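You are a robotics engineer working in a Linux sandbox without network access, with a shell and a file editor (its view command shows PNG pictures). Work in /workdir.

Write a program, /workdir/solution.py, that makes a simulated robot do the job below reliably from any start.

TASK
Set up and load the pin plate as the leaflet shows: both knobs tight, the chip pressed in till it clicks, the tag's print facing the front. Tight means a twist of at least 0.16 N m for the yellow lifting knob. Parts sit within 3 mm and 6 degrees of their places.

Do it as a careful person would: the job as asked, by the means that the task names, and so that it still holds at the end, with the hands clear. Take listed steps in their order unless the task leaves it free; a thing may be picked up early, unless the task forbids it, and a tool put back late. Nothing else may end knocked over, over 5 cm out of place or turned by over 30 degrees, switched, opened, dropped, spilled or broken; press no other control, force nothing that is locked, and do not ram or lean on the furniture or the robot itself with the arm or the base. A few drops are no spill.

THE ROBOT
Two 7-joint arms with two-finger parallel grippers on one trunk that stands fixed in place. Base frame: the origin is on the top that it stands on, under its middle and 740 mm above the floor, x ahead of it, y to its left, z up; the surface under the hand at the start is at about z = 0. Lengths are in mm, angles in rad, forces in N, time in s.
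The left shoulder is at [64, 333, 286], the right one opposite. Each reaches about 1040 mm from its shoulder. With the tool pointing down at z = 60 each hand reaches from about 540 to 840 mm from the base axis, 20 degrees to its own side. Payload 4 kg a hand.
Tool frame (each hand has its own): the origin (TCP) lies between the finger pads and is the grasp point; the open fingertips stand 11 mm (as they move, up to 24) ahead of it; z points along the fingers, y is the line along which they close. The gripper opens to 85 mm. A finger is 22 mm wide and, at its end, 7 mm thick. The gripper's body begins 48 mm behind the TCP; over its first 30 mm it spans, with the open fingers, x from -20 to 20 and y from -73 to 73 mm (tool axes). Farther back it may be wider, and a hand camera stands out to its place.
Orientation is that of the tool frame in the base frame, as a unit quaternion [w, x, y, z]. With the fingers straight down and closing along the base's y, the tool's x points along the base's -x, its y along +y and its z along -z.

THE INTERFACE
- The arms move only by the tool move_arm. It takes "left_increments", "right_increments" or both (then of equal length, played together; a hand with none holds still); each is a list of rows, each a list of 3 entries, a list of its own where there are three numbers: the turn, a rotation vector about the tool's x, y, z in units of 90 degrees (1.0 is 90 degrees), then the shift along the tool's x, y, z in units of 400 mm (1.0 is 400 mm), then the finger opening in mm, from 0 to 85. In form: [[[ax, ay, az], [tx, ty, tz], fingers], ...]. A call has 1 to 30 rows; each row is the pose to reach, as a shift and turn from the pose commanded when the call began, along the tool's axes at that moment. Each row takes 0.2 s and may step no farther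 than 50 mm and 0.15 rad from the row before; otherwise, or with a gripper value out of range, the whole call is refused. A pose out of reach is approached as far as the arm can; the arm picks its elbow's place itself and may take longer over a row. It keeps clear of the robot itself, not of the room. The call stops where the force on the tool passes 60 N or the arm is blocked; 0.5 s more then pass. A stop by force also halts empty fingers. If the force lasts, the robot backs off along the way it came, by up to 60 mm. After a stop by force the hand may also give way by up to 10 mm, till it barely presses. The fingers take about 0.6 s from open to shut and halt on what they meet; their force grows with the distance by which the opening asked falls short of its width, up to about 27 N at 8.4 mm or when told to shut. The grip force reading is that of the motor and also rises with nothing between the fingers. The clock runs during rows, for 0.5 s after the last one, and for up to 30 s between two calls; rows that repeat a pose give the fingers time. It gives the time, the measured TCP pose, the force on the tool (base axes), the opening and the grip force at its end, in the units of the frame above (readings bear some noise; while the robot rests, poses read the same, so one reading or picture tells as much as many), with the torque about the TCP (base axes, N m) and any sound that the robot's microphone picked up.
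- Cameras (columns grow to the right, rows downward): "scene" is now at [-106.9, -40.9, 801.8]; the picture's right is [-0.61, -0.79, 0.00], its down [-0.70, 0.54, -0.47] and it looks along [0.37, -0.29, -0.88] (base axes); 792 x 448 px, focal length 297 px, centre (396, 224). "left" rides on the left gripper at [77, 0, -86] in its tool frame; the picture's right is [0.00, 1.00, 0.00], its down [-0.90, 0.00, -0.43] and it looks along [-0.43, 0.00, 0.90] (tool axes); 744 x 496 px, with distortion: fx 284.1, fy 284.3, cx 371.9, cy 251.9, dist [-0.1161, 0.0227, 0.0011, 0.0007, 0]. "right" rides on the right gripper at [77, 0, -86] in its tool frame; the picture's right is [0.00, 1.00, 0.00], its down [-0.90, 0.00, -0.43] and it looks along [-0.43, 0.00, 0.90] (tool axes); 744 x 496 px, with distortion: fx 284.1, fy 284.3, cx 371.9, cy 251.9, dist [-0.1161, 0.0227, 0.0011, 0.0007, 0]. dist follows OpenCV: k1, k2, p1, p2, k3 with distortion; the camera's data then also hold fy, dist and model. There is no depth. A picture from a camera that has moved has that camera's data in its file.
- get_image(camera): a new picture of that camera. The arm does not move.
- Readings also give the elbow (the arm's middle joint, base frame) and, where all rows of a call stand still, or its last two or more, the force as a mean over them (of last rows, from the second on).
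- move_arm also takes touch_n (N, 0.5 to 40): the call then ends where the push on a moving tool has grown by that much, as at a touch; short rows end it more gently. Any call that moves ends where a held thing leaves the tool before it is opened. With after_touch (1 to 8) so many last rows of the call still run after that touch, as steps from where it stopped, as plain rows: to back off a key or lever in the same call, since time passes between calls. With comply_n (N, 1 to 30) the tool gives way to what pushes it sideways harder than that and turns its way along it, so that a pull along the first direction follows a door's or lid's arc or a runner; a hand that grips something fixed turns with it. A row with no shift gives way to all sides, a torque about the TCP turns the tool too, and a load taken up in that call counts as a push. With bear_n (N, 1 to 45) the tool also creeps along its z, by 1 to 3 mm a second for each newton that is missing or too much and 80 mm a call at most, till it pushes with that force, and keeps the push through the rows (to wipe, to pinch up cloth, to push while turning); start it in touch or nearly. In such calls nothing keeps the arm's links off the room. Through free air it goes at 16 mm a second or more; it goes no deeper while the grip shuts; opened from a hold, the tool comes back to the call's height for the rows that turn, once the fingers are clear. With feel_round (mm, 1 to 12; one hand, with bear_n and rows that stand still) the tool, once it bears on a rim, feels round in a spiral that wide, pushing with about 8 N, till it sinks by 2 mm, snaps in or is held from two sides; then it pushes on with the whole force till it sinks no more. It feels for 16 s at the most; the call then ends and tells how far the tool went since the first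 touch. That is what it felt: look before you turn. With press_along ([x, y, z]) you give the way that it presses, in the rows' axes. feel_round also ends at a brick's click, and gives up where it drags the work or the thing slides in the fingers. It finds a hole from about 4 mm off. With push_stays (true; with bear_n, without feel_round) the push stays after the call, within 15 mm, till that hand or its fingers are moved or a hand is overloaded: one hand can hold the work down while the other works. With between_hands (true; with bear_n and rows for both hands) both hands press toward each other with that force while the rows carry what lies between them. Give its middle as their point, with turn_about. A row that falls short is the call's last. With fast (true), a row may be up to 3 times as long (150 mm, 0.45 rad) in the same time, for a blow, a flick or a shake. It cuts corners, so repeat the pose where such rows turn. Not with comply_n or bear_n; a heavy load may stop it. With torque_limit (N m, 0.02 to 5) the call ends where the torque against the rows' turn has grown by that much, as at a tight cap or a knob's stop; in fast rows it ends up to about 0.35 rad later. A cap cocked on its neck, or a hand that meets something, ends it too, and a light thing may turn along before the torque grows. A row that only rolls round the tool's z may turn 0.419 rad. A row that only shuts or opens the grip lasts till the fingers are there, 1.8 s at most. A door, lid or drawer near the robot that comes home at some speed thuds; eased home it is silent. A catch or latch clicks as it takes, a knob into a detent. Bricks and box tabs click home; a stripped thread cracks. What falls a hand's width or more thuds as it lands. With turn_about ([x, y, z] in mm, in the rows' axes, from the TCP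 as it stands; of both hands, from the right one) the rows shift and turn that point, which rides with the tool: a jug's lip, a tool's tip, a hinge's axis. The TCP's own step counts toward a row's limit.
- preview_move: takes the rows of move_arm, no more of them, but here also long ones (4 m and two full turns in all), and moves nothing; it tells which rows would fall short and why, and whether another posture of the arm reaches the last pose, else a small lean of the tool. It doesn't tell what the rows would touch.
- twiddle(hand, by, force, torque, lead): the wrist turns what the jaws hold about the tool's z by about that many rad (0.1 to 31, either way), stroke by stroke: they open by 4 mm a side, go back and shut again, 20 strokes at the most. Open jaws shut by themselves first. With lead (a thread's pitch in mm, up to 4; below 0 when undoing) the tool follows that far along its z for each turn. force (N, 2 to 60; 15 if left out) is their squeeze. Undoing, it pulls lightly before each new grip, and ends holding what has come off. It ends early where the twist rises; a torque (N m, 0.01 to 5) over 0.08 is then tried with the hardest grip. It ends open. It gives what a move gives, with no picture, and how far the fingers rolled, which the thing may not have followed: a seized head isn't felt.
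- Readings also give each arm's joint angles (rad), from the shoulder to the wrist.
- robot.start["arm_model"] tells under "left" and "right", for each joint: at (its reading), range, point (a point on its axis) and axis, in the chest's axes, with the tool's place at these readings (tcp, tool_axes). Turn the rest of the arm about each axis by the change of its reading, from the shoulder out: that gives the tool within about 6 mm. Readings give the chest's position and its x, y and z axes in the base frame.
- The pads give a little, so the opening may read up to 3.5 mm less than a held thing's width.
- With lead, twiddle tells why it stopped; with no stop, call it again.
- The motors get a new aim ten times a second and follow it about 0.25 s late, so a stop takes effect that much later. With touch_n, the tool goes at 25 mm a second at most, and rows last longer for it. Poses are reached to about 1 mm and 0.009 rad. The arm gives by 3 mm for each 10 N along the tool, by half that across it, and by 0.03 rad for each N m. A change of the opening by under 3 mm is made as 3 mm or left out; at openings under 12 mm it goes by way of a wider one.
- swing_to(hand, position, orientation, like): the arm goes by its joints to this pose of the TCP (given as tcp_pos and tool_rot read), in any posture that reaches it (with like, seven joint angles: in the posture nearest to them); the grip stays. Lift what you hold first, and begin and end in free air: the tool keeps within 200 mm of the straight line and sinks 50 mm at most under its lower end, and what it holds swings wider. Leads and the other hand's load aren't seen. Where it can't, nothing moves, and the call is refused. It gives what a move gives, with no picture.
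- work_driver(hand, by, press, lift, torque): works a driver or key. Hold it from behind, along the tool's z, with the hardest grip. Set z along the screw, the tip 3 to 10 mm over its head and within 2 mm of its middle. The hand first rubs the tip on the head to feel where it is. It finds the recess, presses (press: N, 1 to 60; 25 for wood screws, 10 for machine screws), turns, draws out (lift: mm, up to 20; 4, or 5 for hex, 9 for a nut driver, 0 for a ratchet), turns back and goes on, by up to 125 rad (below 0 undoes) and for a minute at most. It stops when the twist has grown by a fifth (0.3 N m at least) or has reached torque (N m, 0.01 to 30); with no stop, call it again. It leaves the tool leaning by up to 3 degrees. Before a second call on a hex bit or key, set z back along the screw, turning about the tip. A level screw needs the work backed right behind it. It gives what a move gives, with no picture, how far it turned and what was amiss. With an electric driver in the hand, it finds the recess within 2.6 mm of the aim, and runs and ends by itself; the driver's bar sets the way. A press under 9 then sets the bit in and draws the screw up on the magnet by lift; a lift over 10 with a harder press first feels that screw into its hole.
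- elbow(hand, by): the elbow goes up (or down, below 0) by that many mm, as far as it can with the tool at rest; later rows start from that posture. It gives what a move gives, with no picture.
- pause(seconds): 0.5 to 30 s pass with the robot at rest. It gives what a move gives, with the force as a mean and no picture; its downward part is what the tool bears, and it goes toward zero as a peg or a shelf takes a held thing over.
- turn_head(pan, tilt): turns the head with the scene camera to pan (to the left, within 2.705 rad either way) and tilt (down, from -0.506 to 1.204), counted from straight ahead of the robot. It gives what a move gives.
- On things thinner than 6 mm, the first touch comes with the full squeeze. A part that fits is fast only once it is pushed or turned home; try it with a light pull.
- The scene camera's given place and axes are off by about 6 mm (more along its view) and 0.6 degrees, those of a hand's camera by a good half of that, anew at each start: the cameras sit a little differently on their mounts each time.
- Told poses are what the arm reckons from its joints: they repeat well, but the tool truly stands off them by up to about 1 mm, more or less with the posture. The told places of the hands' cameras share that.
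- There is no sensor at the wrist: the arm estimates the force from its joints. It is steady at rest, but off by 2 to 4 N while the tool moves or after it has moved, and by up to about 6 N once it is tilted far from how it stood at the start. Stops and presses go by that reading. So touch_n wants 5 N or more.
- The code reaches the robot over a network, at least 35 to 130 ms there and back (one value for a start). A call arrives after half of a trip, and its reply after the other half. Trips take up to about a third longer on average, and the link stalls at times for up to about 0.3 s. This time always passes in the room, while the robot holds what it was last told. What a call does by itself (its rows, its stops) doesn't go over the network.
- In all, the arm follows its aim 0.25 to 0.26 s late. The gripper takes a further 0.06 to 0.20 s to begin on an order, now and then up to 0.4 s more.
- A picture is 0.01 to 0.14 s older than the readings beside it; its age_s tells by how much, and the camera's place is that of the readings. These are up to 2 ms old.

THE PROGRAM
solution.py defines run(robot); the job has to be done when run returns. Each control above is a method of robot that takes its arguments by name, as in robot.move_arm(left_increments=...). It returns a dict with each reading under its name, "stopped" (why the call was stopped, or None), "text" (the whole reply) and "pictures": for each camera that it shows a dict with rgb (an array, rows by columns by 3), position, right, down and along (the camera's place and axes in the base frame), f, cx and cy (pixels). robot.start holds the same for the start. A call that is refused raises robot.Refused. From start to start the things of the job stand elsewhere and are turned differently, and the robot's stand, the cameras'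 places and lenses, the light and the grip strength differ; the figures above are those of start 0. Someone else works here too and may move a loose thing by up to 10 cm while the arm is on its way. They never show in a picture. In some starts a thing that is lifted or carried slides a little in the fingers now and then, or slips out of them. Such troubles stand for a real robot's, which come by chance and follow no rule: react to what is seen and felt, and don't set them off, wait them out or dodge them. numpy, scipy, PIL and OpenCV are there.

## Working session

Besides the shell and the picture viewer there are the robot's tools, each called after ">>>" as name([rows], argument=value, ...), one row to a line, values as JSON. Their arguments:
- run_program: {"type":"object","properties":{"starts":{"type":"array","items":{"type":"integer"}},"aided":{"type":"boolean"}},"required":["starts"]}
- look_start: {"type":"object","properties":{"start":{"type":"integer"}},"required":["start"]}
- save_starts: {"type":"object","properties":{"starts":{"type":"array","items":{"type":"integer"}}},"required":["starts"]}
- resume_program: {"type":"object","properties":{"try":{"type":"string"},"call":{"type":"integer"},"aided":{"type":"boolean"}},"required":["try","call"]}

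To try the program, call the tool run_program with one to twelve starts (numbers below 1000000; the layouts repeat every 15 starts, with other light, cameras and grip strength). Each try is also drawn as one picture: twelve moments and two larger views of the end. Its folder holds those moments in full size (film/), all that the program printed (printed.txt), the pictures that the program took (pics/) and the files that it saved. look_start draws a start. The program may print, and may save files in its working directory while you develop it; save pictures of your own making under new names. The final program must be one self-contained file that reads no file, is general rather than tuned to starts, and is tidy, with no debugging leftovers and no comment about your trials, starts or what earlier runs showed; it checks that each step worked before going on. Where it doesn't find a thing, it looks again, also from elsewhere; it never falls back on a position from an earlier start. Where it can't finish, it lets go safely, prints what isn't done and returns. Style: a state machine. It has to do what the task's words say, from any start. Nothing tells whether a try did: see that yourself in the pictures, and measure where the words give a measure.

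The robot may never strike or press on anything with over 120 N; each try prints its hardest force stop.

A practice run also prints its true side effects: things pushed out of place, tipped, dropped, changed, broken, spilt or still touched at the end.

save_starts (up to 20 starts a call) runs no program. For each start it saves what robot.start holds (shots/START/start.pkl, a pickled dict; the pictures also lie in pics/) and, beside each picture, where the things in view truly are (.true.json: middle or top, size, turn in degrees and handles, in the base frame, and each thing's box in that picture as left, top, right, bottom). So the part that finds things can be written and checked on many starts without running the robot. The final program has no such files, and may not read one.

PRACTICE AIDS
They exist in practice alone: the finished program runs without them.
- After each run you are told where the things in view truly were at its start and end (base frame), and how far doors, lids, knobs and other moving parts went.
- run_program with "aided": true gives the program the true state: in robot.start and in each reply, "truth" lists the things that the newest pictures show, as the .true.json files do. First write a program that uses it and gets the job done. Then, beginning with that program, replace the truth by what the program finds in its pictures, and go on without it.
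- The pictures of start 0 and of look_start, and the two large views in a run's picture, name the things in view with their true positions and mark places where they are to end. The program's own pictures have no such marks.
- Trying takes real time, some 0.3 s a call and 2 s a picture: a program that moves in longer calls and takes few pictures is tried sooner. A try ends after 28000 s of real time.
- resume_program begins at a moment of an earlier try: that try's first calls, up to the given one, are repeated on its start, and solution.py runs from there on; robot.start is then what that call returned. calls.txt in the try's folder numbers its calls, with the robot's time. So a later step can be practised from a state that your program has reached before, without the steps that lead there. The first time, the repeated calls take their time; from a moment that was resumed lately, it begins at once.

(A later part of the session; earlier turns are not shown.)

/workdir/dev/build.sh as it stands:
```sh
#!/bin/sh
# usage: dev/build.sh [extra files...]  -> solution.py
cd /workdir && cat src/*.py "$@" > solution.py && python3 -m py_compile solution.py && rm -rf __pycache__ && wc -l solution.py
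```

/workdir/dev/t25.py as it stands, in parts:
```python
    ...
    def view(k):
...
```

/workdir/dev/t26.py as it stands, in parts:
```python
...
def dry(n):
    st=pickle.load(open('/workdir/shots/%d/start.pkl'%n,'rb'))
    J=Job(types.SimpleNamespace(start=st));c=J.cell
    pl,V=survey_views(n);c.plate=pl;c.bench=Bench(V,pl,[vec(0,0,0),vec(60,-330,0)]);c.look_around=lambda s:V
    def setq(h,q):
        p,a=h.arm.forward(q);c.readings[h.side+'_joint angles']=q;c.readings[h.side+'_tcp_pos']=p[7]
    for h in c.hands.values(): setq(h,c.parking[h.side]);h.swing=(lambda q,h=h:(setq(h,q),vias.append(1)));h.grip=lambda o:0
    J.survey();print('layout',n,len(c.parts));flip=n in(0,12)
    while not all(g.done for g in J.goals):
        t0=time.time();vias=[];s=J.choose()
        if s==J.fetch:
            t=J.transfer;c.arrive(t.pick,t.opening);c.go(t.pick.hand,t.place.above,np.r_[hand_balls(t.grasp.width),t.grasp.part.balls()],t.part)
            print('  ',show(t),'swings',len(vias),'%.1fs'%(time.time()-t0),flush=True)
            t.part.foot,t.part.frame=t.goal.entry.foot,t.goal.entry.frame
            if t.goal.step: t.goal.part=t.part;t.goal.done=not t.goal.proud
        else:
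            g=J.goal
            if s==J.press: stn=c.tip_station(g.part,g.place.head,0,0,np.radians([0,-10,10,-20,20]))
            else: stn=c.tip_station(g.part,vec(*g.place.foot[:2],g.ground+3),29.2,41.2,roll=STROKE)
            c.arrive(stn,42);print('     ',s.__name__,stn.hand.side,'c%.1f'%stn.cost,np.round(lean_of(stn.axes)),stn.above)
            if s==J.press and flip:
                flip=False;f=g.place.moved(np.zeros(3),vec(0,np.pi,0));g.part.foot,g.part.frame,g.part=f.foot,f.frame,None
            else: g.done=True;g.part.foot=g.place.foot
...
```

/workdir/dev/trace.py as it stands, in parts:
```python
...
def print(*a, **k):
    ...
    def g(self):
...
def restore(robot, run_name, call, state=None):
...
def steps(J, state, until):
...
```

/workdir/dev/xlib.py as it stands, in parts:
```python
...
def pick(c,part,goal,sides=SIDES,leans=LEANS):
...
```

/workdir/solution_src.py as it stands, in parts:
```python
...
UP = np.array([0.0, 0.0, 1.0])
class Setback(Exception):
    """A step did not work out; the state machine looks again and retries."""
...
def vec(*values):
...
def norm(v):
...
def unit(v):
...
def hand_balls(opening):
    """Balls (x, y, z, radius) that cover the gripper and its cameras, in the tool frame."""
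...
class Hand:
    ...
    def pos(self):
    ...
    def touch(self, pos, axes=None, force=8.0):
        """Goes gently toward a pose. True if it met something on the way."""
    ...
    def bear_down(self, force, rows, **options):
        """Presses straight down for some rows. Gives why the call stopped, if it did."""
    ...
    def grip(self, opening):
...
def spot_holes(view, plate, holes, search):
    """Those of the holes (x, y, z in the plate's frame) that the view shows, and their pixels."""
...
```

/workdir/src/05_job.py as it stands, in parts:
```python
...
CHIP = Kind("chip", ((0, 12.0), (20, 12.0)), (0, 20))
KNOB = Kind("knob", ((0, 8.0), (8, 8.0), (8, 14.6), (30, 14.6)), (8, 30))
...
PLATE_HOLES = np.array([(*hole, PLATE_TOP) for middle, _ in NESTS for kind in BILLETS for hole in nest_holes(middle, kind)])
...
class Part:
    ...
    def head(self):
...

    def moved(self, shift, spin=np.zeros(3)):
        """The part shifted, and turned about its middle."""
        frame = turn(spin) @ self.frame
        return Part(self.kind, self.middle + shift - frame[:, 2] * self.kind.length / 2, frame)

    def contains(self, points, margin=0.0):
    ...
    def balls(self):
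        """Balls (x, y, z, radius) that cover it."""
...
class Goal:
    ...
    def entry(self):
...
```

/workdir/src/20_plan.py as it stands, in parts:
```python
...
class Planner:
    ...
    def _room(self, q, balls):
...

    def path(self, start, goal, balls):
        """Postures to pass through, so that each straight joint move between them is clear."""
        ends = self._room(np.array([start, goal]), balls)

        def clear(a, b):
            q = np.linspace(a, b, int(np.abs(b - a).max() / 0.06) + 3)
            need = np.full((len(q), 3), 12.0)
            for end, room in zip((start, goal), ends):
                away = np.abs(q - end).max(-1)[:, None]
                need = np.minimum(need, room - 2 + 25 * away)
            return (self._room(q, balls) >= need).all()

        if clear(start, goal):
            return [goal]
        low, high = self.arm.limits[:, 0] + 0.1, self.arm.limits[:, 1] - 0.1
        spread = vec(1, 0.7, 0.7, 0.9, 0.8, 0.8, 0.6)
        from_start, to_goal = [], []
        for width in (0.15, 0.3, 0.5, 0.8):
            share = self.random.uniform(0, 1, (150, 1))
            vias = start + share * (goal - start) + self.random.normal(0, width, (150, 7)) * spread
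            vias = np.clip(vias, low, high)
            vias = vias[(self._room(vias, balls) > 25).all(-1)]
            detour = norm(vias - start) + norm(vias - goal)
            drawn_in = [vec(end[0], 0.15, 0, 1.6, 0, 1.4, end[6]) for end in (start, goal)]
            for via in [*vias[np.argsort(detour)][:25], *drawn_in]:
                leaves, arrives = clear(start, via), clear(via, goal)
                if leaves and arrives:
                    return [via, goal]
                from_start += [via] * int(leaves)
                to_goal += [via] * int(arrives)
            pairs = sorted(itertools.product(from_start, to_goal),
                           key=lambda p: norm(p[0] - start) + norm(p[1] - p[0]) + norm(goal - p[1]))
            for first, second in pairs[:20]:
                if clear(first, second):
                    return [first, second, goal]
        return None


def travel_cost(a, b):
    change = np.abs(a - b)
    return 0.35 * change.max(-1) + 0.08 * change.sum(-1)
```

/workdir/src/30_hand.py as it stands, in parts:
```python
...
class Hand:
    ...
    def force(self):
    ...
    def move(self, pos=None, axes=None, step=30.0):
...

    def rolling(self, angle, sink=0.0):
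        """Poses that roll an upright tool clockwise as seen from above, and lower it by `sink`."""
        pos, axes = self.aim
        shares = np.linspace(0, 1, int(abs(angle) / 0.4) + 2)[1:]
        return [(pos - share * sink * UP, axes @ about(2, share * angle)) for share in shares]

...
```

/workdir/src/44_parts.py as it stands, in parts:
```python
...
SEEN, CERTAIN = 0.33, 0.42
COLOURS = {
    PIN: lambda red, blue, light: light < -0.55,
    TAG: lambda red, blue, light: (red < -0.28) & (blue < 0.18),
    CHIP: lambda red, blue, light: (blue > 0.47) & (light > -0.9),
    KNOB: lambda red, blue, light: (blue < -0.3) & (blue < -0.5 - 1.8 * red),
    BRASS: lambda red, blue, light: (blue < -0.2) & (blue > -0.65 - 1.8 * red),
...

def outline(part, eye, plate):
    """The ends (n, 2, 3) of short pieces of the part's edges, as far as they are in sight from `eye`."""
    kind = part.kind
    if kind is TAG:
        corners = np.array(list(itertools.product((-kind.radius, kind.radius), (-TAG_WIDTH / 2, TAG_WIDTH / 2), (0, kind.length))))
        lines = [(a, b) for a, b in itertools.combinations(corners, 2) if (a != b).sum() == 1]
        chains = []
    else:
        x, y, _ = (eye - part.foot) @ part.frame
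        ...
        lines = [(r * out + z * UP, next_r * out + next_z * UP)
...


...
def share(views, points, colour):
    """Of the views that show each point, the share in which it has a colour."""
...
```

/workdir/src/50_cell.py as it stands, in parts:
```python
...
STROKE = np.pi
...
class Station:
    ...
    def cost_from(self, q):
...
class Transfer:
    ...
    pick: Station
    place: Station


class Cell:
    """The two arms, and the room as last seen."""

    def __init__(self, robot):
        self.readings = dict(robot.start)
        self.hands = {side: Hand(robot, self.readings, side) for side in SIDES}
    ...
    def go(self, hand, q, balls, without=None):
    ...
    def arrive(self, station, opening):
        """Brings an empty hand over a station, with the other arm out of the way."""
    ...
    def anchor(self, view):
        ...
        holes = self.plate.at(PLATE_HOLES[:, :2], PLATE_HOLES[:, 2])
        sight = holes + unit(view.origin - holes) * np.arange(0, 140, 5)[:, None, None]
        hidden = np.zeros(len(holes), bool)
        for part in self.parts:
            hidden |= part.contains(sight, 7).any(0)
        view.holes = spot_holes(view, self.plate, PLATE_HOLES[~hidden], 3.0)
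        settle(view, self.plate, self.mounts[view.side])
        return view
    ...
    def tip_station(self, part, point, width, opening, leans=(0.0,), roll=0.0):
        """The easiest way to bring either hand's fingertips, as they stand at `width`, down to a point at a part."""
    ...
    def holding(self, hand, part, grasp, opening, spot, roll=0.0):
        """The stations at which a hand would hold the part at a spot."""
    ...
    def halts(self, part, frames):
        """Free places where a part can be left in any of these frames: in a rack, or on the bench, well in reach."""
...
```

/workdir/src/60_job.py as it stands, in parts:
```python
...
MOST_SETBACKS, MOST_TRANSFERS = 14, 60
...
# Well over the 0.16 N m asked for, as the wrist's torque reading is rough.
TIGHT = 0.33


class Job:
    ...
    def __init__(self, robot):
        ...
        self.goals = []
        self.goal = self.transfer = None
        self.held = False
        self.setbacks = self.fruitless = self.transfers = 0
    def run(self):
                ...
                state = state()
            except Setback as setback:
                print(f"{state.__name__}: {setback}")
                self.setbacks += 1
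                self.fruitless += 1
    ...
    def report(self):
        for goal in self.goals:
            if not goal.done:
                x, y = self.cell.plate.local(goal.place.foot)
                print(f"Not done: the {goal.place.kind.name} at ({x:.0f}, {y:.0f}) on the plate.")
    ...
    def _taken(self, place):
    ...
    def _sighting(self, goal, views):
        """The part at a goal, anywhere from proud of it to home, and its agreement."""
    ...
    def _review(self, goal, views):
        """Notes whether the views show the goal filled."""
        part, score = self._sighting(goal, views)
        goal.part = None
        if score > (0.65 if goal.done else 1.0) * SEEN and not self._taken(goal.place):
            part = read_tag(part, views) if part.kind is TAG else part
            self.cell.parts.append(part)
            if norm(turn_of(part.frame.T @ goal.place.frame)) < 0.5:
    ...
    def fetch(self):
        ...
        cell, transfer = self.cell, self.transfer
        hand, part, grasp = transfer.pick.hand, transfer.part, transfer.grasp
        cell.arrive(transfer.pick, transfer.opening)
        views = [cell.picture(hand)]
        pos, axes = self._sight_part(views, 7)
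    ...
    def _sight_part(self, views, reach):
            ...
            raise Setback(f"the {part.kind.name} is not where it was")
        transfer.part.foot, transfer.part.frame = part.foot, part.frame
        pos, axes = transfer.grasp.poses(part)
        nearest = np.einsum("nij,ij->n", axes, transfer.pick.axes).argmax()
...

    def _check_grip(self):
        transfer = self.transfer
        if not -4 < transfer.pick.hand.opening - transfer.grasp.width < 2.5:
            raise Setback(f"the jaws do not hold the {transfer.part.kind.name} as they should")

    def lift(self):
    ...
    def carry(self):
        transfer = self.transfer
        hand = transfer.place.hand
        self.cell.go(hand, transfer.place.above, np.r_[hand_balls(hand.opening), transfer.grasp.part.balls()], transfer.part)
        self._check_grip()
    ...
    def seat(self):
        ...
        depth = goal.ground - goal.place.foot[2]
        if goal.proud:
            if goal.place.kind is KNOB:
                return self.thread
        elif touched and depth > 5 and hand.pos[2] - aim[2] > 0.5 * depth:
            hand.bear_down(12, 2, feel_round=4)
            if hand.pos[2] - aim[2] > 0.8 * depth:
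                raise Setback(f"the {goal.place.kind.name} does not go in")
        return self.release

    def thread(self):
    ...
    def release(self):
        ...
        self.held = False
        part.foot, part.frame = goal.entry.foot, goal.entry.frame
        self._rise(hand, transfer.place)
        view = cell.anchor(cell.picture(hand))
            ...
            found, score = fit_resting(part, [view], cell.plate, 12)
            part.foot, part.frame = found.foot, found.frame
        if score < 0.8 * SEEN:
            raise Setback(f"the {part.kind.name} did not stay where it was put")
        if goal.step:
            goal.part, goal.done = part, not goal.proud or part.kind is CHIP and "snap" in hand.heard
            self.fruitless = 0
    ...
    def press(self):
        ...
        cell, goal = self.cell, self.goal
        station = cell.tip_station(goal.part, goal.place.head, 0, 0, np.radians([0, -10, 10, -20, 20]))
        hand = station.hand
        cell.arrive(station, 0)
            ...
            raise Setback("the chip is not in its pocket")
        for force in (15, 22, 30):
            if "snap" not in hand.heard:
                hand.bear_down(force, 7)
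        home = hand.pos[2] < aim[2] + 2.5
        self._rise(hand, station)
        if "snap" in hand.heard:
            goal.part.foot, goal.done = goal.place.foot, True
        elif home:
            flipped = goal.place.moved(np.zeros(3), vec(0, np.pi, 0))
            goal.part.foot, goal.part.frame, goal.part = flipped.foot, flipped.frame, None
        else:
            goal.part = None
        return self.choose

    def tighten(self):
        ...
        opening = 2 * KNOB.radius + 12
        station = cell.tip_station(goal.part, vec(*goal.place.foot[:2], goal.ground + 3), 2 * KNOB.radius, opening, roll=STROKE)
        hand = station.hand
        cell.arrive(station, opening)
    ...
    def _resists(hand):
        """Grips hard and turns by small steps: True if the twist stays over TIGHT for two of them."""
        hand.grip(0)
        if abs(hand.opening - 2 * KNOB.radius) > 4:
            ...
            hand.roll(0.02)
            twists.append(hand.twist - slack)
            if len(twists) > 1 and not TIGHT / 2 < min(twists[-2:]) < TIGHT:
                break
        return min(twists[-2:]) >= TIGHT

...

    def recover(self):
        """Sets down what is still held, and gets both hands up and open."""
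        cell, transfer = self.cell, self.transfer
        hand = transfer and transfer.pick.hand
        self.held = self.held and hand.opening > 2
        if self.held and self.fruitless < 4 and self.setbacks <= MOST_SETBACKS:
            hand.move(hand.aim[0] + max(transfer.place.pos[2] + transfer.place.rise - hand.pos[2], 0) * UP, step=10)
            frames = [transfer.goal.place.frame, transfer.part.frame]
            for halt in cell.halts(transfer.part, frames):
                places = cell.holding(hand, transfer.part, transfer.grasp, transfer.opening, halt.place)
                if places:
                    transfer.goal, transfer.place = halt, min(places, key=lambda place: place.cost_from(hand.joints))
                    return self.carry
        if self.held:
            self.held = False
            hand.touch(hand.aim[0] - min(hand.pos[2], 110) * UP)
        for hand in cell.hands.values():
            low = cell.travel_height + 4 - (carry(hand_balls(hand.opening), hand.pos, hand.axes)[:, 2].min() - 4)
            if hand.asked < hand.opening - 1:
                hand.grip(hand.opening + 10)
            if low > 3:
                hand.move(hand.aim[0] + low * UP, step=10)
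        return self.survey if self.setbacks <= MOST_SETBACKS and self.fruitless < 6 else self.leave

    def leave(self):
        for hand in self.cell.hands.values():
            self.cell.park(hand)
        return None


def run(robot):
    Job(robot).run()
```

```bash
cd /workdir && python3 - <<'EOF'
import re
def sub(path, old, new):
    s=open(path).read()
    assert s.count(old)==1,(path,old,s.count(old))
    open(path,'w').write(s.replace(old,new))

# ---- path planner: trees from both ends
s=open('src/20_plan.py').read()
a=s.index('    def path(self, start, goal, balls):'); b=s.index('def travel_cost')
s=s[:a]+'''    def path(self, start, goal, balls):
        """Postures to pass through, so that each straight joint move between them is clear, or None.
        Branches of clear moves grow from both ends till two of them meet."""
        ends = self._room(np.array([start, goal]), balls)

        def clear(a, b):
            q = np.linspace(a, b, int(np.abs(b - a).max() / 0.06) + 3)
            need = np.full((len(q), 3), 12.0)
            for end, room in zip((start, goal), ends):
                need = np.minimum(need, room - 2 + 25 * np.abs(q - end).max(-1)[:, None])
            return (self._room(q, balls) >= need).all()

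        if clear(start, goal):
            return [goal]
        low, high = self.arm.limits[:, 0] + 0.1, self.arm.limits[:, 1] - 0.1
        trees, ways = ([[start]], [[goal]]), []
        for attempt in range(3000):
            own, other = trees[attempt % 2], trees[1 - attempt % 2]
            stray = self.random.normal(0, min(0.15 + attempt / 200, 0.9), 7) * vec(1, 0.7, 0.7, 0.9, 0.8, 0.8, 0.6)
            aim = np.clip(start + self.random.uniform(-0.1, 1.1) * (goal - start) + stray, low, high)
            branch = min(own, key=lambda branch: norm(branch[-1] - aim))
            via = branch[-1] + (aim - branch[-1]) * self.random.uniform(0.3, 1)
            if self._room(via[None], balls).min() < 18 or not clear(branch[-1], via):
                continue
            own.append(branch + [via])
            facing = min(other, key=lambda branch: norm(branch[-1] - via))
            if clear(via, facing[-1]):
                way = own[-1] + facing[::-1]
                ways.append(shortened(way if own is trees[0] else way[::-1], clear))
            if ways and len(ways) + attempt / 100 > 6:
                return min(ways, key=lambda way: (norm(np.diff(way, axis=0)) + 0.3).sum())[1:]
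        return None


def shortened(way, clear):
    """A list of postures without those that a clear move can skip."""
    if len(way) < 3:
        return way
    farthest = next((i for i in range(len(way) - 1, 1, -1) if clear(way[0], way[i])), 1)
    return way[:1] + shortened(way[farthest:], clear)


'''+s[b:]
open('src/20_plan.py','w').write(s)

sub('src/30_hand.py','''    def rolling(self''','''    def push(self, most):
        """Presses straight down by small steps, giving way to the side, till something
        snaps or the force passes `most`. Then it eases off where it stands."""
        for _ in range(12):
            if "snap" in self.heard or self.force[2] > most:
                break
            self.move(self.aim[0] + 0.25 * self.force * (1, 1, 0) - 2 * UP)
        self.move(self.pos)

    def rolling(self''')
EOF
cat dev/lib.py; OPENBLAS_NUM_THREADS=1 timeout 560 python3 dev/t26.py 7 | tail -12
```

```text
import glob,pickle,sys,time,types
exec(compile(''.join(open(f).read() for f in sorted(glob.glob('/workdir/src/*.py'))),'/workdir/solution_src.py','exec'))
open('/workdir/solution_src.py','w').write(''.join(open(f).read() for f in sorted(glob.glob('/workdir/src/*.py'))))
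np.set_printoptions(precision=2,suppress=True,linewidth=200)
def shots(n):
    return pickle.load(open(glob.glob('/workdir/runs/00[78]_start%d/shots.pkl'%(n+15))[0],'rb'))
def save(f,im): cv2.imwrite('/workdir/pics/'+f,np.clip(im,0,255).astype(np.uint8)[...,::-1] if im.ndim==3 else np.clip(im,0,255).astype(np.uint8))
def tile(ims,cols):
    h=max(i.shape[0] for i in ims);w=max(i.shape[1] for i in ims)
    W=np.zeros((h*((len(ims)+cols-1)//cols),w*cols,3),np.float32)
    for k,i in enumerate(ims):
        if i.ndim==2: i=np.dstack([i]*3)
        W[k//cols*h:k//cols*h+i.shape[0],k%cols*w:k%cols*w+i.shape[1]]=i
    return W
   knob [ -39. -187.]->[ 199. -260.] left c2.3 open41 pick(l0 h-75) place(l0 h-0) foot[ 0.  0. 27.] swings 6 1.6s
      tighten left c0.1 [ 0. 90.] [ 1.5   0.9   0.35  1.16 -0.3   1.14 -2.72]
   tag [ 169. -650.]->[ 131. -512.] right c1.6 open15 pick(l-22 h-90) place(l-22 h-90) foot[14.  0. 40.] swings 3 0.5s
   chip [ 171. -131.]->[ 265. -263.] left c1.2 open36 pick(l0 h135) place(l0 h135) foot[-2.  0. 35.] swings 3 0.8s
      press left c0.0 [  0. 135.] [ 1.24  0.93 -0.    1.04  0.    1.17  2.69]
   knob [  84. -526.]->[ 354. -326.] RELAY right c3.6 open41 pick(l-22 h-15) place(l-22 h-45) foot[ 8.  0. 28.] swings 4 7.9s
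   knob [ 354. -326.]->[ 199. -520.] right c2.7 open41 pick(l0 h0) place(l0 h-45) foot[ 0.  0. 27.] swings 2 0.8s
      tighten right c1.2 [ 0. 45.] [-1.85  0.53 -1.21  2.43  0.84  0.7   0.77]
   brass billet [ 343. -231.]->[ 153. -338.] left c3.0 open44 pick(l45 h-135) place(l45 h-150) foot[-35.   0.  47.] swings 3 3.0s
   aluminium billet [  83. -237.]->[ 153. -442.] left c2.5 open56 pick(l56 h-135) place(l56 h-120) foot[-40.   0.  38.] swings 4 3.1s
   aluminium billet [ 145. -812.]->[ 245. -338.] right c2.8 open56 pick(l-22 h-135) place(l-22 h-0) foot[22.  0. 53.] swings 4 4.1s
   brass billet [ 337. -772.]->[ 245. -442.] right c2.7 open44 pick(l-11 h-135) place(l-11 h-60) foot[10.  0. 57.] swings 2 3.5s
```

```bash
cd /workdir && awk '/FETCH tag/{f=1} f{print} /FETCH knob/{if(f)exit}' runs/017_start38/log.txt | cut -c1-220 | grep -v "picture" | tail -18; grep -n -B3 -A12 "left the tool\|held thing" runs/017_start32/log.txt | cut -c1-260 | head -60
```

```text
    310 t553 move_ r 10 {'touch_n': 10} pos [ 169.7 -749.7   42.3] F [-1.1  2.6 -1.2] T [-0.33 -0.13  0.09] op 15.2 gf 0.0 q [-1.29  0.67  0.04  1.89 -0.04  0.58 -0.22]  
    311 t555 move_ r 2  pos [ 169.7 -749.8   42.4] F [-1.1  2.6 -1. ] T [-0.36 -0.15  0.09] op 3.2 gf 38.9 q   
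LIFT
    312 t556 move_ r 3  pos [ 169.8 -749.6   58.6] F [-1.2  1.2 -0.2] T [-0.05 -0.17 -0.09] op 3.2 gf 39.0 q   
    313 t557 move_ r 3  pos [ 169.2 -749.1  121.6] F [-2.   1.5 -1.1] T [-0.05 -0.31  0.04] op 3.2 gf 38.7 q   
CARRY
    314 t559 swing r   pos [ 131.9 -611.8  121.1] F [-0.6 -0.1 -0.8] T [ 0.04 -0.07  0.03] op 3.2 gf 38.6 q [-1.29  0.27  0.04  2.27 -0.02  0.6  -0.23]  
SEAT
  bias [0. 0. 0.] at [ 132.01 -611.85   30.51]
    316 t560 move_ r 1  pos [ 131.9 -612.   120.8] F [-0.7  0.1 -1. ] T [ 0.01 -0.08  0.03] op 3.2 gf 39.0 q   
    317 t564 move_ r 21 {'touch_n': 8.0} pos [ 131.8 -611.9   46.3] F [-1.   0.3 -0.1] T [-0.05 -0.01  0.02] op 3.2 gf 38.9 q [-1.3   0.49  0.03  2.35 -0.05  0.3  -0.2 ] stopped in row 21 (right hand): the force on the t
RELEASE
    318 t566 move_ r 2  pos [ 131.8 -611.9   46.2] F [-1.   0.3 -0.9] T [-0.02 -0.03  0.02] op 14.8 gf 0.0 q   
    319 t567 move_ r 3  pos [ 131.6 -612.1   66.8] F [ 0.3  1.5 -2.6] T [-0.17  0.05 -0.06] op 14.8 gf 0.0 q   
    320 t568 move_ r 2  pos [ 132.3 -611.7  121.1] F [-1.6  0.7 -1. ] T [ 0.02 -0.22 -0.2 ] op 14.8 gf 0.1 q   
  sighting tag [ 132.01 -611.85   30.51] score 0.57 [-0.08  0.    0.  ] []
CHOOSE
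FETCH knob [   7.7 -743.8   14.5]->[ 200.  -619.9   34.5] right c0.6 open41 pick(l0 h-105) place(l0 h-75) foot[ 0.  0. 27.]
39-    30 t68 move_ l 2  pos [ 204.  -572.6   26.7] F [-2.8 -0.1 -1.9] T [-0.59 -0.34  0.  ] op 11.9 gf 42.2 q   
40-LIFT
41-    31 t69 move_ l 3  pos [ 204.1 -572.5   42.4] F [-2.4 -0.8 -5.1] T [-0.64 -0.47 -0.13] op 11.9 gf 41.3 q   
42:    32 t71 move_ l 3  pos [ 204.4 -572.2  106.1] F [-2.3 -2.6 -3.1] T [-0.1  -0.35  0.04] op 0.0 gf 31.7 q  stopped in row 3 (left hand): the held thing left the tool; the commanded pose is now the measured one 
43:PRINT lift: the left arm fell short: stopped in row 3 (left hand): the held thing left the tool; the commanded pose is now the measured one
44-RECOVER
45-SURVEY
46:    33 t72 swing l   pos [ 204.4 -572.1  105.8] F [-2.4 -2.5 -3.3] T [-0.13 -0.36  0.05] op 0.0 gf 31.4 q [ 1.3   1.26 -0.29  0.65  0.27  0.48  0.04] stopped (left hand): the held thing left the tool; the commanded pose is now the measured one 
47-  plate Plate(origin=array([ 199.69, -389.08,   -0.56]), yaw=np.float64(0.0014260408273692605)) {'right': array([ 2.43,  5.11, -4.55, -0.01,  0.  ,  0.  ]), 'left': array([-0.74,  2.98, -1.49,  0.  ,  0.01, -0.  ])} (array([ -26.43, -471.59,   -0.56]), np.f
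48-  parts [('pin', [214, -667, 24], 1), ('pin', [250, -667, 24], 1), ('pin', [250, -631, 24], 1), ('pin', [286, -667, 24], 1), ('pin', [286, -631, 24], 1), ('pin', [213, -147, 24], 1), ('pin', [213, -111, 24], 1), ('pin', [249, -147, 24], 1), ('pin', [249, -1
49-  done [0, 0, 0, 0, 0, 0, 0, 0, 0, 0, 0, 0, 0, 0, 0, 0, 0, 0, 0, 0] cpu 0.0
50:PRINT survey: the left arm did not arrive: stopped (left hand): the held thing left the tool; the commanded pose is now the measured one
51-RECOVER
52-SURVEY
53-    34 t80 swing l   pos [405.4 413.9 334.1] F [ 0.4 -2.4 -0.7] T [ 0.37  0.11 -0.1 ] op 0.0 gf 31.4 q [-1.25  0.41 -1.43  1.63  0.4   1.46  2.75]  
54-    35 t81 move_ r 2  pos [ 133.3 -694.3  333.6] F [0.4 0.1 0.4] T [0.02 0.11 0.03] op 85.3 gf 0.0 q   
55-    36 t85 swing r   pos [ 190.9 -626.8  330.4] F [-2.7 -0.8  0.6] T [-0.06 -0.48  0.12] op 85.3 gf 0.0 q [-1.08  0.03 -0.    1.76  0.09  1.35 -1.52]  
56-    37 t85 picture 11 right truth []
57-    38 t89 swing r   pos [  46.1 -439.2  310.5] F [0.5 0.9 0.8] T [-0.13 -0.04 -0.03] op 85.3 gf 0.0 q [-1.66 -0.5   0.02  2.19  0.01  1.46 -0.44]  
58-    39 t89 picture 12 right truth []
59-    40 t92 swing r   pos [ 256.3 -370.   246.3] F [-1.1 -0.3  1.3] T [-0.01 -0.22 -0.09] op 85.3 gf 0.1 q [-1.08 -0.24 -0.67  2.22 -0.17  1.12 -0.07]  
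60-    41 t92 picture 13 right truth []
61-    42 t95 swing r   pos [ 269.5 -277.4  253. ] F [-0.8  0.1  1.2] T [-0.09 -0.27 -0.07] op 85.3 gf 0.0 q [-1.52 -0.18 -1.46  2.06 -0.2   1.29  0.05]  
62-    43 t95 picture 14 right truth []
```

```bash
cd /workdir && python3 - <<'EOF'
def sub(path, old, new):
    s=open(path).read()
    assert s.count(old)==1,(path,old,s.count(old))
    open(path,'w').write(s.replace(old,new))
J='src/60_job.py'
sub(J,'''        self.goal = self.transfer = None
''','''        self.goal = self.transfer = self.station = None
''')
sub(J,'''            except Setback as setback:
                print(f"{state.__name__}: {setback}")
''','''            except (Setback, ArithmeticError, LookupError, ValueError, cv2.error) as setback:
                print(f"{state.__name__}: {setback}")
''')
sub(J,'''        for goal in self.goals:
            self._review(goal, views)
''','''        placed = [goal.place for goal in self.goals if goal.part]
        for goal in self.goals:
            others = [place for place in placed if place is not goal.place]
            self._review(goal, [view for view in views if in_sight(goal.place.head, view.origin, others, 3)] or views)
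''')
sub(J,'''        part, score = self._sighting(goal, views)
        goal.part = None
        if score > (0.65 if goal.done else 1.0) * SEEN and not self._taken(goal.place):
''','''        part, score = self._sighting(goal, views)
        coloured = share(views, part.head[None, None] - 3 * UP, COLOURS[part.kind]).max() > 0.4
        goal.part = None
        if (score > 0.65 * SEEN if goal.done else score > SEEN and coloured) and not self._taken(goal.place):
''')
sub(J,'''        hand, part, grasp = transfer.pick.hand, transfer.part, transfer.grasp
        cell.arrive(transfer.pick, transfer.opening)
''','''        self.station, hand, part = transfer.pick, transfer.pick.hand, transfer.part
        cell.arrive(transfer.pick, transfer.opening)
''')
sub(J,'''    def _check_grip(self):
        transfer = self.transfer
        if not -4 < transfer.pick.hand.opening - transfer.grasp.width < 2.5:
            raise Setback(f"the jaws do not hold the {transfer.part.kind.name} as they should")
''','''    def _check_grip(self):
        if not self.transfer.gripped:
            raise Setback(f"the jaws do not hold the {self.transfer.part.kind.name} as they should")
''')
sub(J,'''        hand = transfer.place.hand
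        self.cell.go(hand, transfer.place.above''','''        self.station, hand = transfer.place, transfer.place.hand
        self.cell.go(hand, transfer.place.above''')
sub(J,'''        if goal.proud:
            if goal.place.kind is KNOB:
                return self.thread
        elif touched and depth > 5 and hand.pos[2] - aim[2] > 0.5 * depth:
            hand.bear_down(12, 2, feel_round=4)
            if hand.pos[2] - aim[2] > 0.8 * depth:
                raise Setback(f"the {goal.place.kind.name} does not go in")
        return self.release
''','''        if goal.screwed:
            return self.thread
        if goal.proud:
            hand.push(CHIP_PUSH)
        elif touched and depth > 5 and hand.pos[2] - aim[2] > 0.5 * depth:
            hand.bear_down(12, 2, feel_round=4)
            if hand.pos[2] - aim[2] > 0.8 * depth:
                raise Setback(f"the {goal.place.kind.name} does not go in")
        return self.release
''')
sub(J,'''        part.foot, part.frame = goal.entry.foot, goal.entry.frame
        self._rise''','''        home = not goal.proud or part.kind is CHIP and "snap" in hand.heard
        part.put(goal.place if home else goal.entry)
        self._rise''')
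sub(J,'''            part.foot, part.frame = found.foot, found.frame
        if score''','''            part.put(found)
        if score''')
sub(J,'''goal.part, goal.done = part, not goal.proud or part.kind is CHIP and "snap" in hand.heard''','''goal.part, goal.done = part, home''')
sub(J,'''        transfer.part.foot, transfer.part.frame = part.foot, part.frame
''','''        transfer.part.put(part)
''')
sub(J,'''        station = cell.tip_station(goal.part, goal.place.head, 0, 0, np.radians([0, -10, 10, -20, 20]))
''','''        self.station = station = cell.tip_station(goal.part, goal.place.head, 0, 0, np.radians(np.arange(-20, 21, 5)))
''')
sub(J,'''        for force in (15, 22, 30):
            if "snap" not in hand.heard:
                hand.bear_down(force, 7)
''','''        hand.push(CHIP_PUSH)
''')
sub(J,'''            goal.part.foot, goal.done = goal.place.foot, True
        elif home:
            flipped = goal.place.moved(np.zeros(3), vec(0, np.pi, 0))
            goal.part.foot, goal.part.frame, goal.part = flipped.foot, flipped.frame, None
        else:
            goal.part = None
        return self.choose
''','''            goal.part.put(goal.place)
            goal.done = True
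        else:
            goal.part.put(goal.place.moved(np.zeros(3), vec(0, np.pi, 0)) if home else goal.entry)
            goal.part = None
        return self.choose
''')
sub(J,'''        station = cell.tip_station(goal.part, vec(*goal.place.foot[:2], goal.ground + 3), 2 * KNOB.radius, opening, roll=STROKE)
''','''        neck = vec(*goal.place.foot[:2], goal.ground + 3)
        self.station = station = cell.tip_station(goal.part, neck, 2 * KNOB.radius, opening, roll=STROKE)
''')
sub(J,'''                goal.part.foot, goal.done = goal.place.foot, True
                break
''','''                goal.part.put(goal.place)
                goal.done = True
                break
''')
sub(J,'''        """Grips hard and turns by small steps: True if the twist stays over TIGHT for two of them."""
''','''        """Grips hard and turns by small steps: True if the twist is over TIGHT for two of them, or far over it."""
''')
sub(J,'''            twists.append(hand.twist - slack)
''','''            twists.append(hand.twist - slack)
            if twists[-1] > 1.5 * TIGHT:
                return True
''')
sub(J,'''TIGHT = 0.33
''','''TIGHT = 0.33
CHIP_PUSH = 25.0
''')
s=open(J).read()
a=s.index('    def recover(self):'); b=s.index('    def leave(self):')
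s=s[:a]+'''    def recover(self):
        """Finds another way to set down what is still held. Else it lets go, and gets both hands up."""
        cell = self.cell
        cell.shunned += [self.station] if self.station else []
        self.station = None
        if self.held:
            hand = self.transfer.pick.hand
            hand.grip(0)
            if hand.opening > 1 and self.setbacks <= MOST_SETBACKS and self._reroute():
                return self.carry
            self.held = False
            if hand.opening > 1:
                hand.touch(hand.aim[0] - min(hand.pos[2], 110) * UP)
        for hand in cell.hands.values():
            if hand.asked < max(hand.opening - 1, 1):
                hand.grip(hand.opening + 8)
            self._get_up(hand, hand_balls(hand.opening))
        return self.survey if self.setbacks <= MOST_SETBACKS and self.fruitless < 8 else self.leave

    def _get_up(self, hand, balls):
        lowest = (carry(balls, hand.pos, hand.axes)[:, 2] - balls[:, 3]).min()
        if lowest < self.cell.travel_height:
            hand.move(hand.aim[0] + (self.cell.travel_height + 4 - lowest) * UP, step=10)

    def _reroute(self):
        """Gives the held part another way to its goal if this is its first setback, or else to a halt."""
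        cell, transfer = self.cell, self.transfer
        hand, part, grasp = transfer.pick.hand, transfer.part, transfer.grasp
        transfer.setbacks += 1
        if transfer.setbacks > 4:
            return False
        goals = [transfer.goal] if transfer.setbacks == 1 and transfer.gripped else []
        goals += sorted(cell.halts(part, [transfer.goal.place.frame, part.frame]), key=lambda halt: halt.ground)
        transfer.opening += max(hand.opening - grasp.width, 0)
        grasp.width = hand.opening
        for goal in goals:
            places = cell.holding(hand, part, grasp, transfer.opening, goal.entry, goal.screwed * STROKE / 2)
            if places:
                self._get_up(hand, np.r_[hand_balls(hand.opening), grasp.part.balls()])
                transfer.goal, transfer.place = goal, min(places, key=lambda place: place.cost_from(hand.joints))
                return True
        return False

'''+s[b:]
open(J,'w').write(s)

sub('src/05_job.py','''    def moved(self, shift''','''    def put(self, place):
        self.foot, self.frame = place.foot, place.frame

    def moved(self, shift''')
C='src/50_cell.py'
sub(C,'''    place: Station

''','''    place: Station
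    setbacks: int = 0

    @property
    def gripped(self):
        return max(self.grasp.width - 4, 1) < self.pick.hand.opening < self.grasp.width + 2.5

''')
sub(C,'''        sight = holes + unit(view.origin - holes) * np.arange(0, 140, 5)[:, None, None]
        hidden = np.zeros(len(holes), bool)
        for part in self.parts:
            hidden |= part.contains(sight, 7).any(0)
        view.holes = spot_holes(view, self.plate, PLATE_HOLES[~hidden], 3.0)
''','''        view.holes = spot_holes(view, self.plate, PLATE_HOLES[in_sight(holes, view.origin, self.parts, 7)], 3.0)
''')
sub('src/44_parts.py','''def outline(part''','''def in_sight(points, eye, parts, margin):
    """Whether the line from each point to `eye` misses all the parts by a margin."""
    line = points + np.multiply.outer(np.arange(0, 140, 5), unit(eye - points))
    hidden = np.zeros(points.shape[:-1], bool)
    for part in parts:
        hidden |= part.contains(line, margin).any(0)
    return ~hidden


def outline(part''')
EOF
sed -i 's/np.radians(\[0,-10,10,-20,20\])/np.radians(np.arange(-20,21,5))/' dev/t26.py
cat > dev/x5.py <<'EOF'
def run(robot):
    J=restore(robot,'017_start38',247)
    steps(J,J.choose,lambda s: s==J.choose and any(g.done and g.place.kind is CHIP for g in J.goals))
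EOF
dev/build.sh dev/trace.py dev/x5.py; ls runs/017_start38/state02*; sed -n 245,250p runs/017_start38/calls.txt | cut -c1-200
```

```text
1858 solution.py
runs/017_start38/state0210.pkl
runs/017_start38/state0228.pkl
runs/017_start38/state0247.pkl
runs/017_start38/state0266.pkl
runs/017_start38/state0276.pkl
runs/017_start38/state0294.pkl
245 462.3 s move_arm
246 463.2 s move_arm
247 463.3 s get_image
248 467.4 s swing_to
249 468.8 s move_arm
250 473.4 s swing_to
```

>>> resume_program(try="017_start38", call=247, aided=true)

```text
start 38: the program ran to its end; ended at 503 s after 30 calls; force stops 0; side effects: none; picture: runs/019_start38/film.png
truly, at the start (base frame, mm): nest pin middle [286.0, -768.0, 25.0], turned 90.0 degrees; nest pin middle [286.0, -732.0, 25.0], turned 90.0 degrees; nest pin middle [250.0, -768.0, 25.0], turned 90.0 degrees; nest pin middle [286.0, -248.0, 25.0], turned 90.0 degrees; nest pin middle [286.0, -212.0, 25.0], turned 90.0 degrees; nest pin middle [250.0, -248.0, 25.0], turned 90.0 degrees; nest pin middle [250.0, -732.0, 25.0], turned 90.0 degrees; nest pin middle [214.0, -768.0, 25.0], turned 90.0 degrees; nest pin middle [214.0, -732.0, 25.0], turned 90.0 degrees; nest pin middle [250.0, -212.0, 25.0], turned 90.0 degrees; nest pin middle [214.0, -248.0, 25.0], turned 90.0 degrees; nest pin middle [214.0, -212.0, 25.0], turned 90.0 degrees; brass billet middle [175.0, -835.0, 30.0], turned -33.0 degrees; aluminium billet middle [152.0, -130.0, 30.0], turned -4.0 degrees; aluminium billet middle [113.0, -692.0, 30.0], turned 136.0 degrees; brass billet middle [53.0, -424.0, 30.0], turned -47.0 degrees
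truly, at the end (base frame, mm): nest pin middle [258.0, -522.0, 29.0], turned 120.0 degrees; nest pin middle [140.0, -567.0, 29.0], turned 105.0 degrees; nest pin middle [224.0, -542.0, 29.0], turned 60.0 degrees; nest pin middle [166.0, -418.0, 29.0], turned 120.0 degrees; nest pin middle [131.0, -438.0, 29.0], turned 89.0 degrees; nest pin middle [165.0, -458.0, 29.0], turned 106.0 degrees; nest pin middle [183.0, -542.0, 29.0], turned 75.0 degrees; nest pin middle [232.0, -463.0, 29.0], turned 75.0 degrees; nest pin middle [140.0, -517.0, 29.0], turned 75.0 degrees; nest pin middle [275.0, -438.0, 29.0], turned 105.0 degrees; nest pin middle [232.0, -413.0, 29.0], turned 120.0 degrees; nest pin middle [257.0, -561.0, 29.0], turned -15.0 degrees; brass billet middle [175.0, -835.0, 30.0], turned -33.0 degrees; aluminium billet middle [152.0, -130.0, 30.0], turned -4.0 degrees; aluminium billet middle [113.0, -692.0, 30.0], turned 136.0 degrees; brass billet middle [53.0, -424.0, 30.0], turned -47.0 degrees
```

```bash
cd /workdir && cut -c1-240 runs/019_start38/log.txt | grep -v "swing\|picture" | tail -24
```

```text
    256 t479 move_ l 5 {'touch_n': 10} pos [ 161.  -230.5   51. ] F [-0.8  0.1  1.3] T [-0.08  0.15  0.22] op 36.4 gf 0.1 q [ 1.31  0.91  0.04  1.31 -0.26  1.    2.01]  
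    257 t480 move_ l 2  pos [ 161.1 -230.5   51.3] F [-0.9  0.2  1.9] T [-0.08  0.14  0.22] op 24.0 gf 44.3 q   
LIFT
    258 t481 move_ l 3  pos [ 160.7 -230.7   67.3] F [-1.  -0.8 -1. ] T [ 0.09  0.07 -0.03] op 24.0 gf 44.1 q   
    259 t482 move_ l 2  pos [ 161.3 -230.3  120.2] F [ 0.1  1.1 -0.3] T [-0.03  0.13 -0.02] op 24.0 gf 44.1 q   
CARRY
SEAT
  bias [0.21 0.68 0.13] at [ 266.17 -361.93   22.01]
    263 t488 move_ l 1  pos [ 266.5 -362.   121.1] F [0.6 0.1 0.4] T [0.15 0.19 0.04] op 24.0 gf 44.0 q   
    264 t492 move_ l 19 {'touch_n': 8.0} pos [ 265.4 -361.5   54.2] F [ 0.2 -0.6  1.5] T [0.11 0.29 0.03] op 24.0 gf 44.3 q [ 1.22  1.15  0.    0.74 -0.17  1.13  0.95] stopped in row 19 (left hand): the force on the tool changed by as much 
    265 t493 move_ l 1  pos [ 265.5 -361.6   54.3] F [-1.   1.9  4.5] T [0.2  0.35 0.  ] op 24.0 gf 43.6 q   
    266 t494 move_ l 1  pos [ 265.4 -361.5   54.2] F [-0.6  2.1  6.7] T [0.18 0.34 0.02] op 24.0 gf 43.6 q   
    267 t495 move_ l 1  pos [ 265.4 -361.5   53.8] F [-0.9  3.1  8.8] T [0.21 0.35 0.02] op 24.0 gf 43.9 q   
    268 t496 move_ l 1  pos [ 265.6 -361.4   53.3] F [-0.5  1.1  8.9] T [0.14 0.37 0.07] op 24.0 gf 43.9 q   
    269 t496 move_ l 1  pos [ 265.4 -361.5   52.4] F [-1.   2.  10.5] T [0.11 0.29 0.09] op 24.0 gf 44.2 q   
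    270 t497 move_ l 1  pos [ 265.3 -361.4   51.9] F [-0.6  2.2 11.9] T [0.11 0.24 0.12] op 24.0 gf 43.3 q   
    271 t498 move_ l 1  pos [ 265.2 -361.5   51.2] F [-1.4  2.3 14.2] T [0.13 0.27 0.08] op 24.0 gf 44.1 q   
    272 t498 move_ l 1  pos [ 265.3 -361.3   48. ] F [ 0.2 -0.9 11. ] T [0.04 0.2  0.  ] op 24.0 gf 44.1 q   heard: snap
    273 t499 move_ l 1  pos [ 265.4 -361.6   48.1] F [ 0.  -0.8  1.2] T [-0.02  0.21  0.06] op 24.0 gf 44.1 q   
RELEASE
    274 t501 move_ l 2  pos [ 265.4 -361.2   47.2] F [ 0.1 -0.3  0.5] T [ 0.09  0.18 -0.01] op 36.4 gf 0.0 q   
    275 t502 move_ l 3  pos [ 265.4 -360.8   68.3] F [ 0.1  0.1 -0.8] T [0.06 0.28 0.01] op 36.4 gf 0.1 q   
    276 t503 move_ l 2  pos [ 265.2 -362.2  119.9] F [-0.4  0.3 -0.1] T [0.09 0.05 0.15] op 36.4 gf 0.1 q   
  sighting chip [ 266.17 -361.93   22.01] score 0.56 [-0.1  -0.11 -0.07] []
```

```bash
cd /workdir && sed -i 's/        for _ in range(12):\n            if "snap"/X/' src/30_hand.py && python3 - <<'EOF'
s=open('/workdir/src/30_hand.py').read()
s=s.replace('for _ in range(12):\n            if "snap"','for _ in range(20):\n            if "snap"')
open('/workdir/src/30_hand.py','w').write(s)
EOF
grep -n "range(20)" src/30_hand.py; dev/build.sh dev/trace.py
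```

```text
95:        for _ in range(20):
1855 solution.py
```

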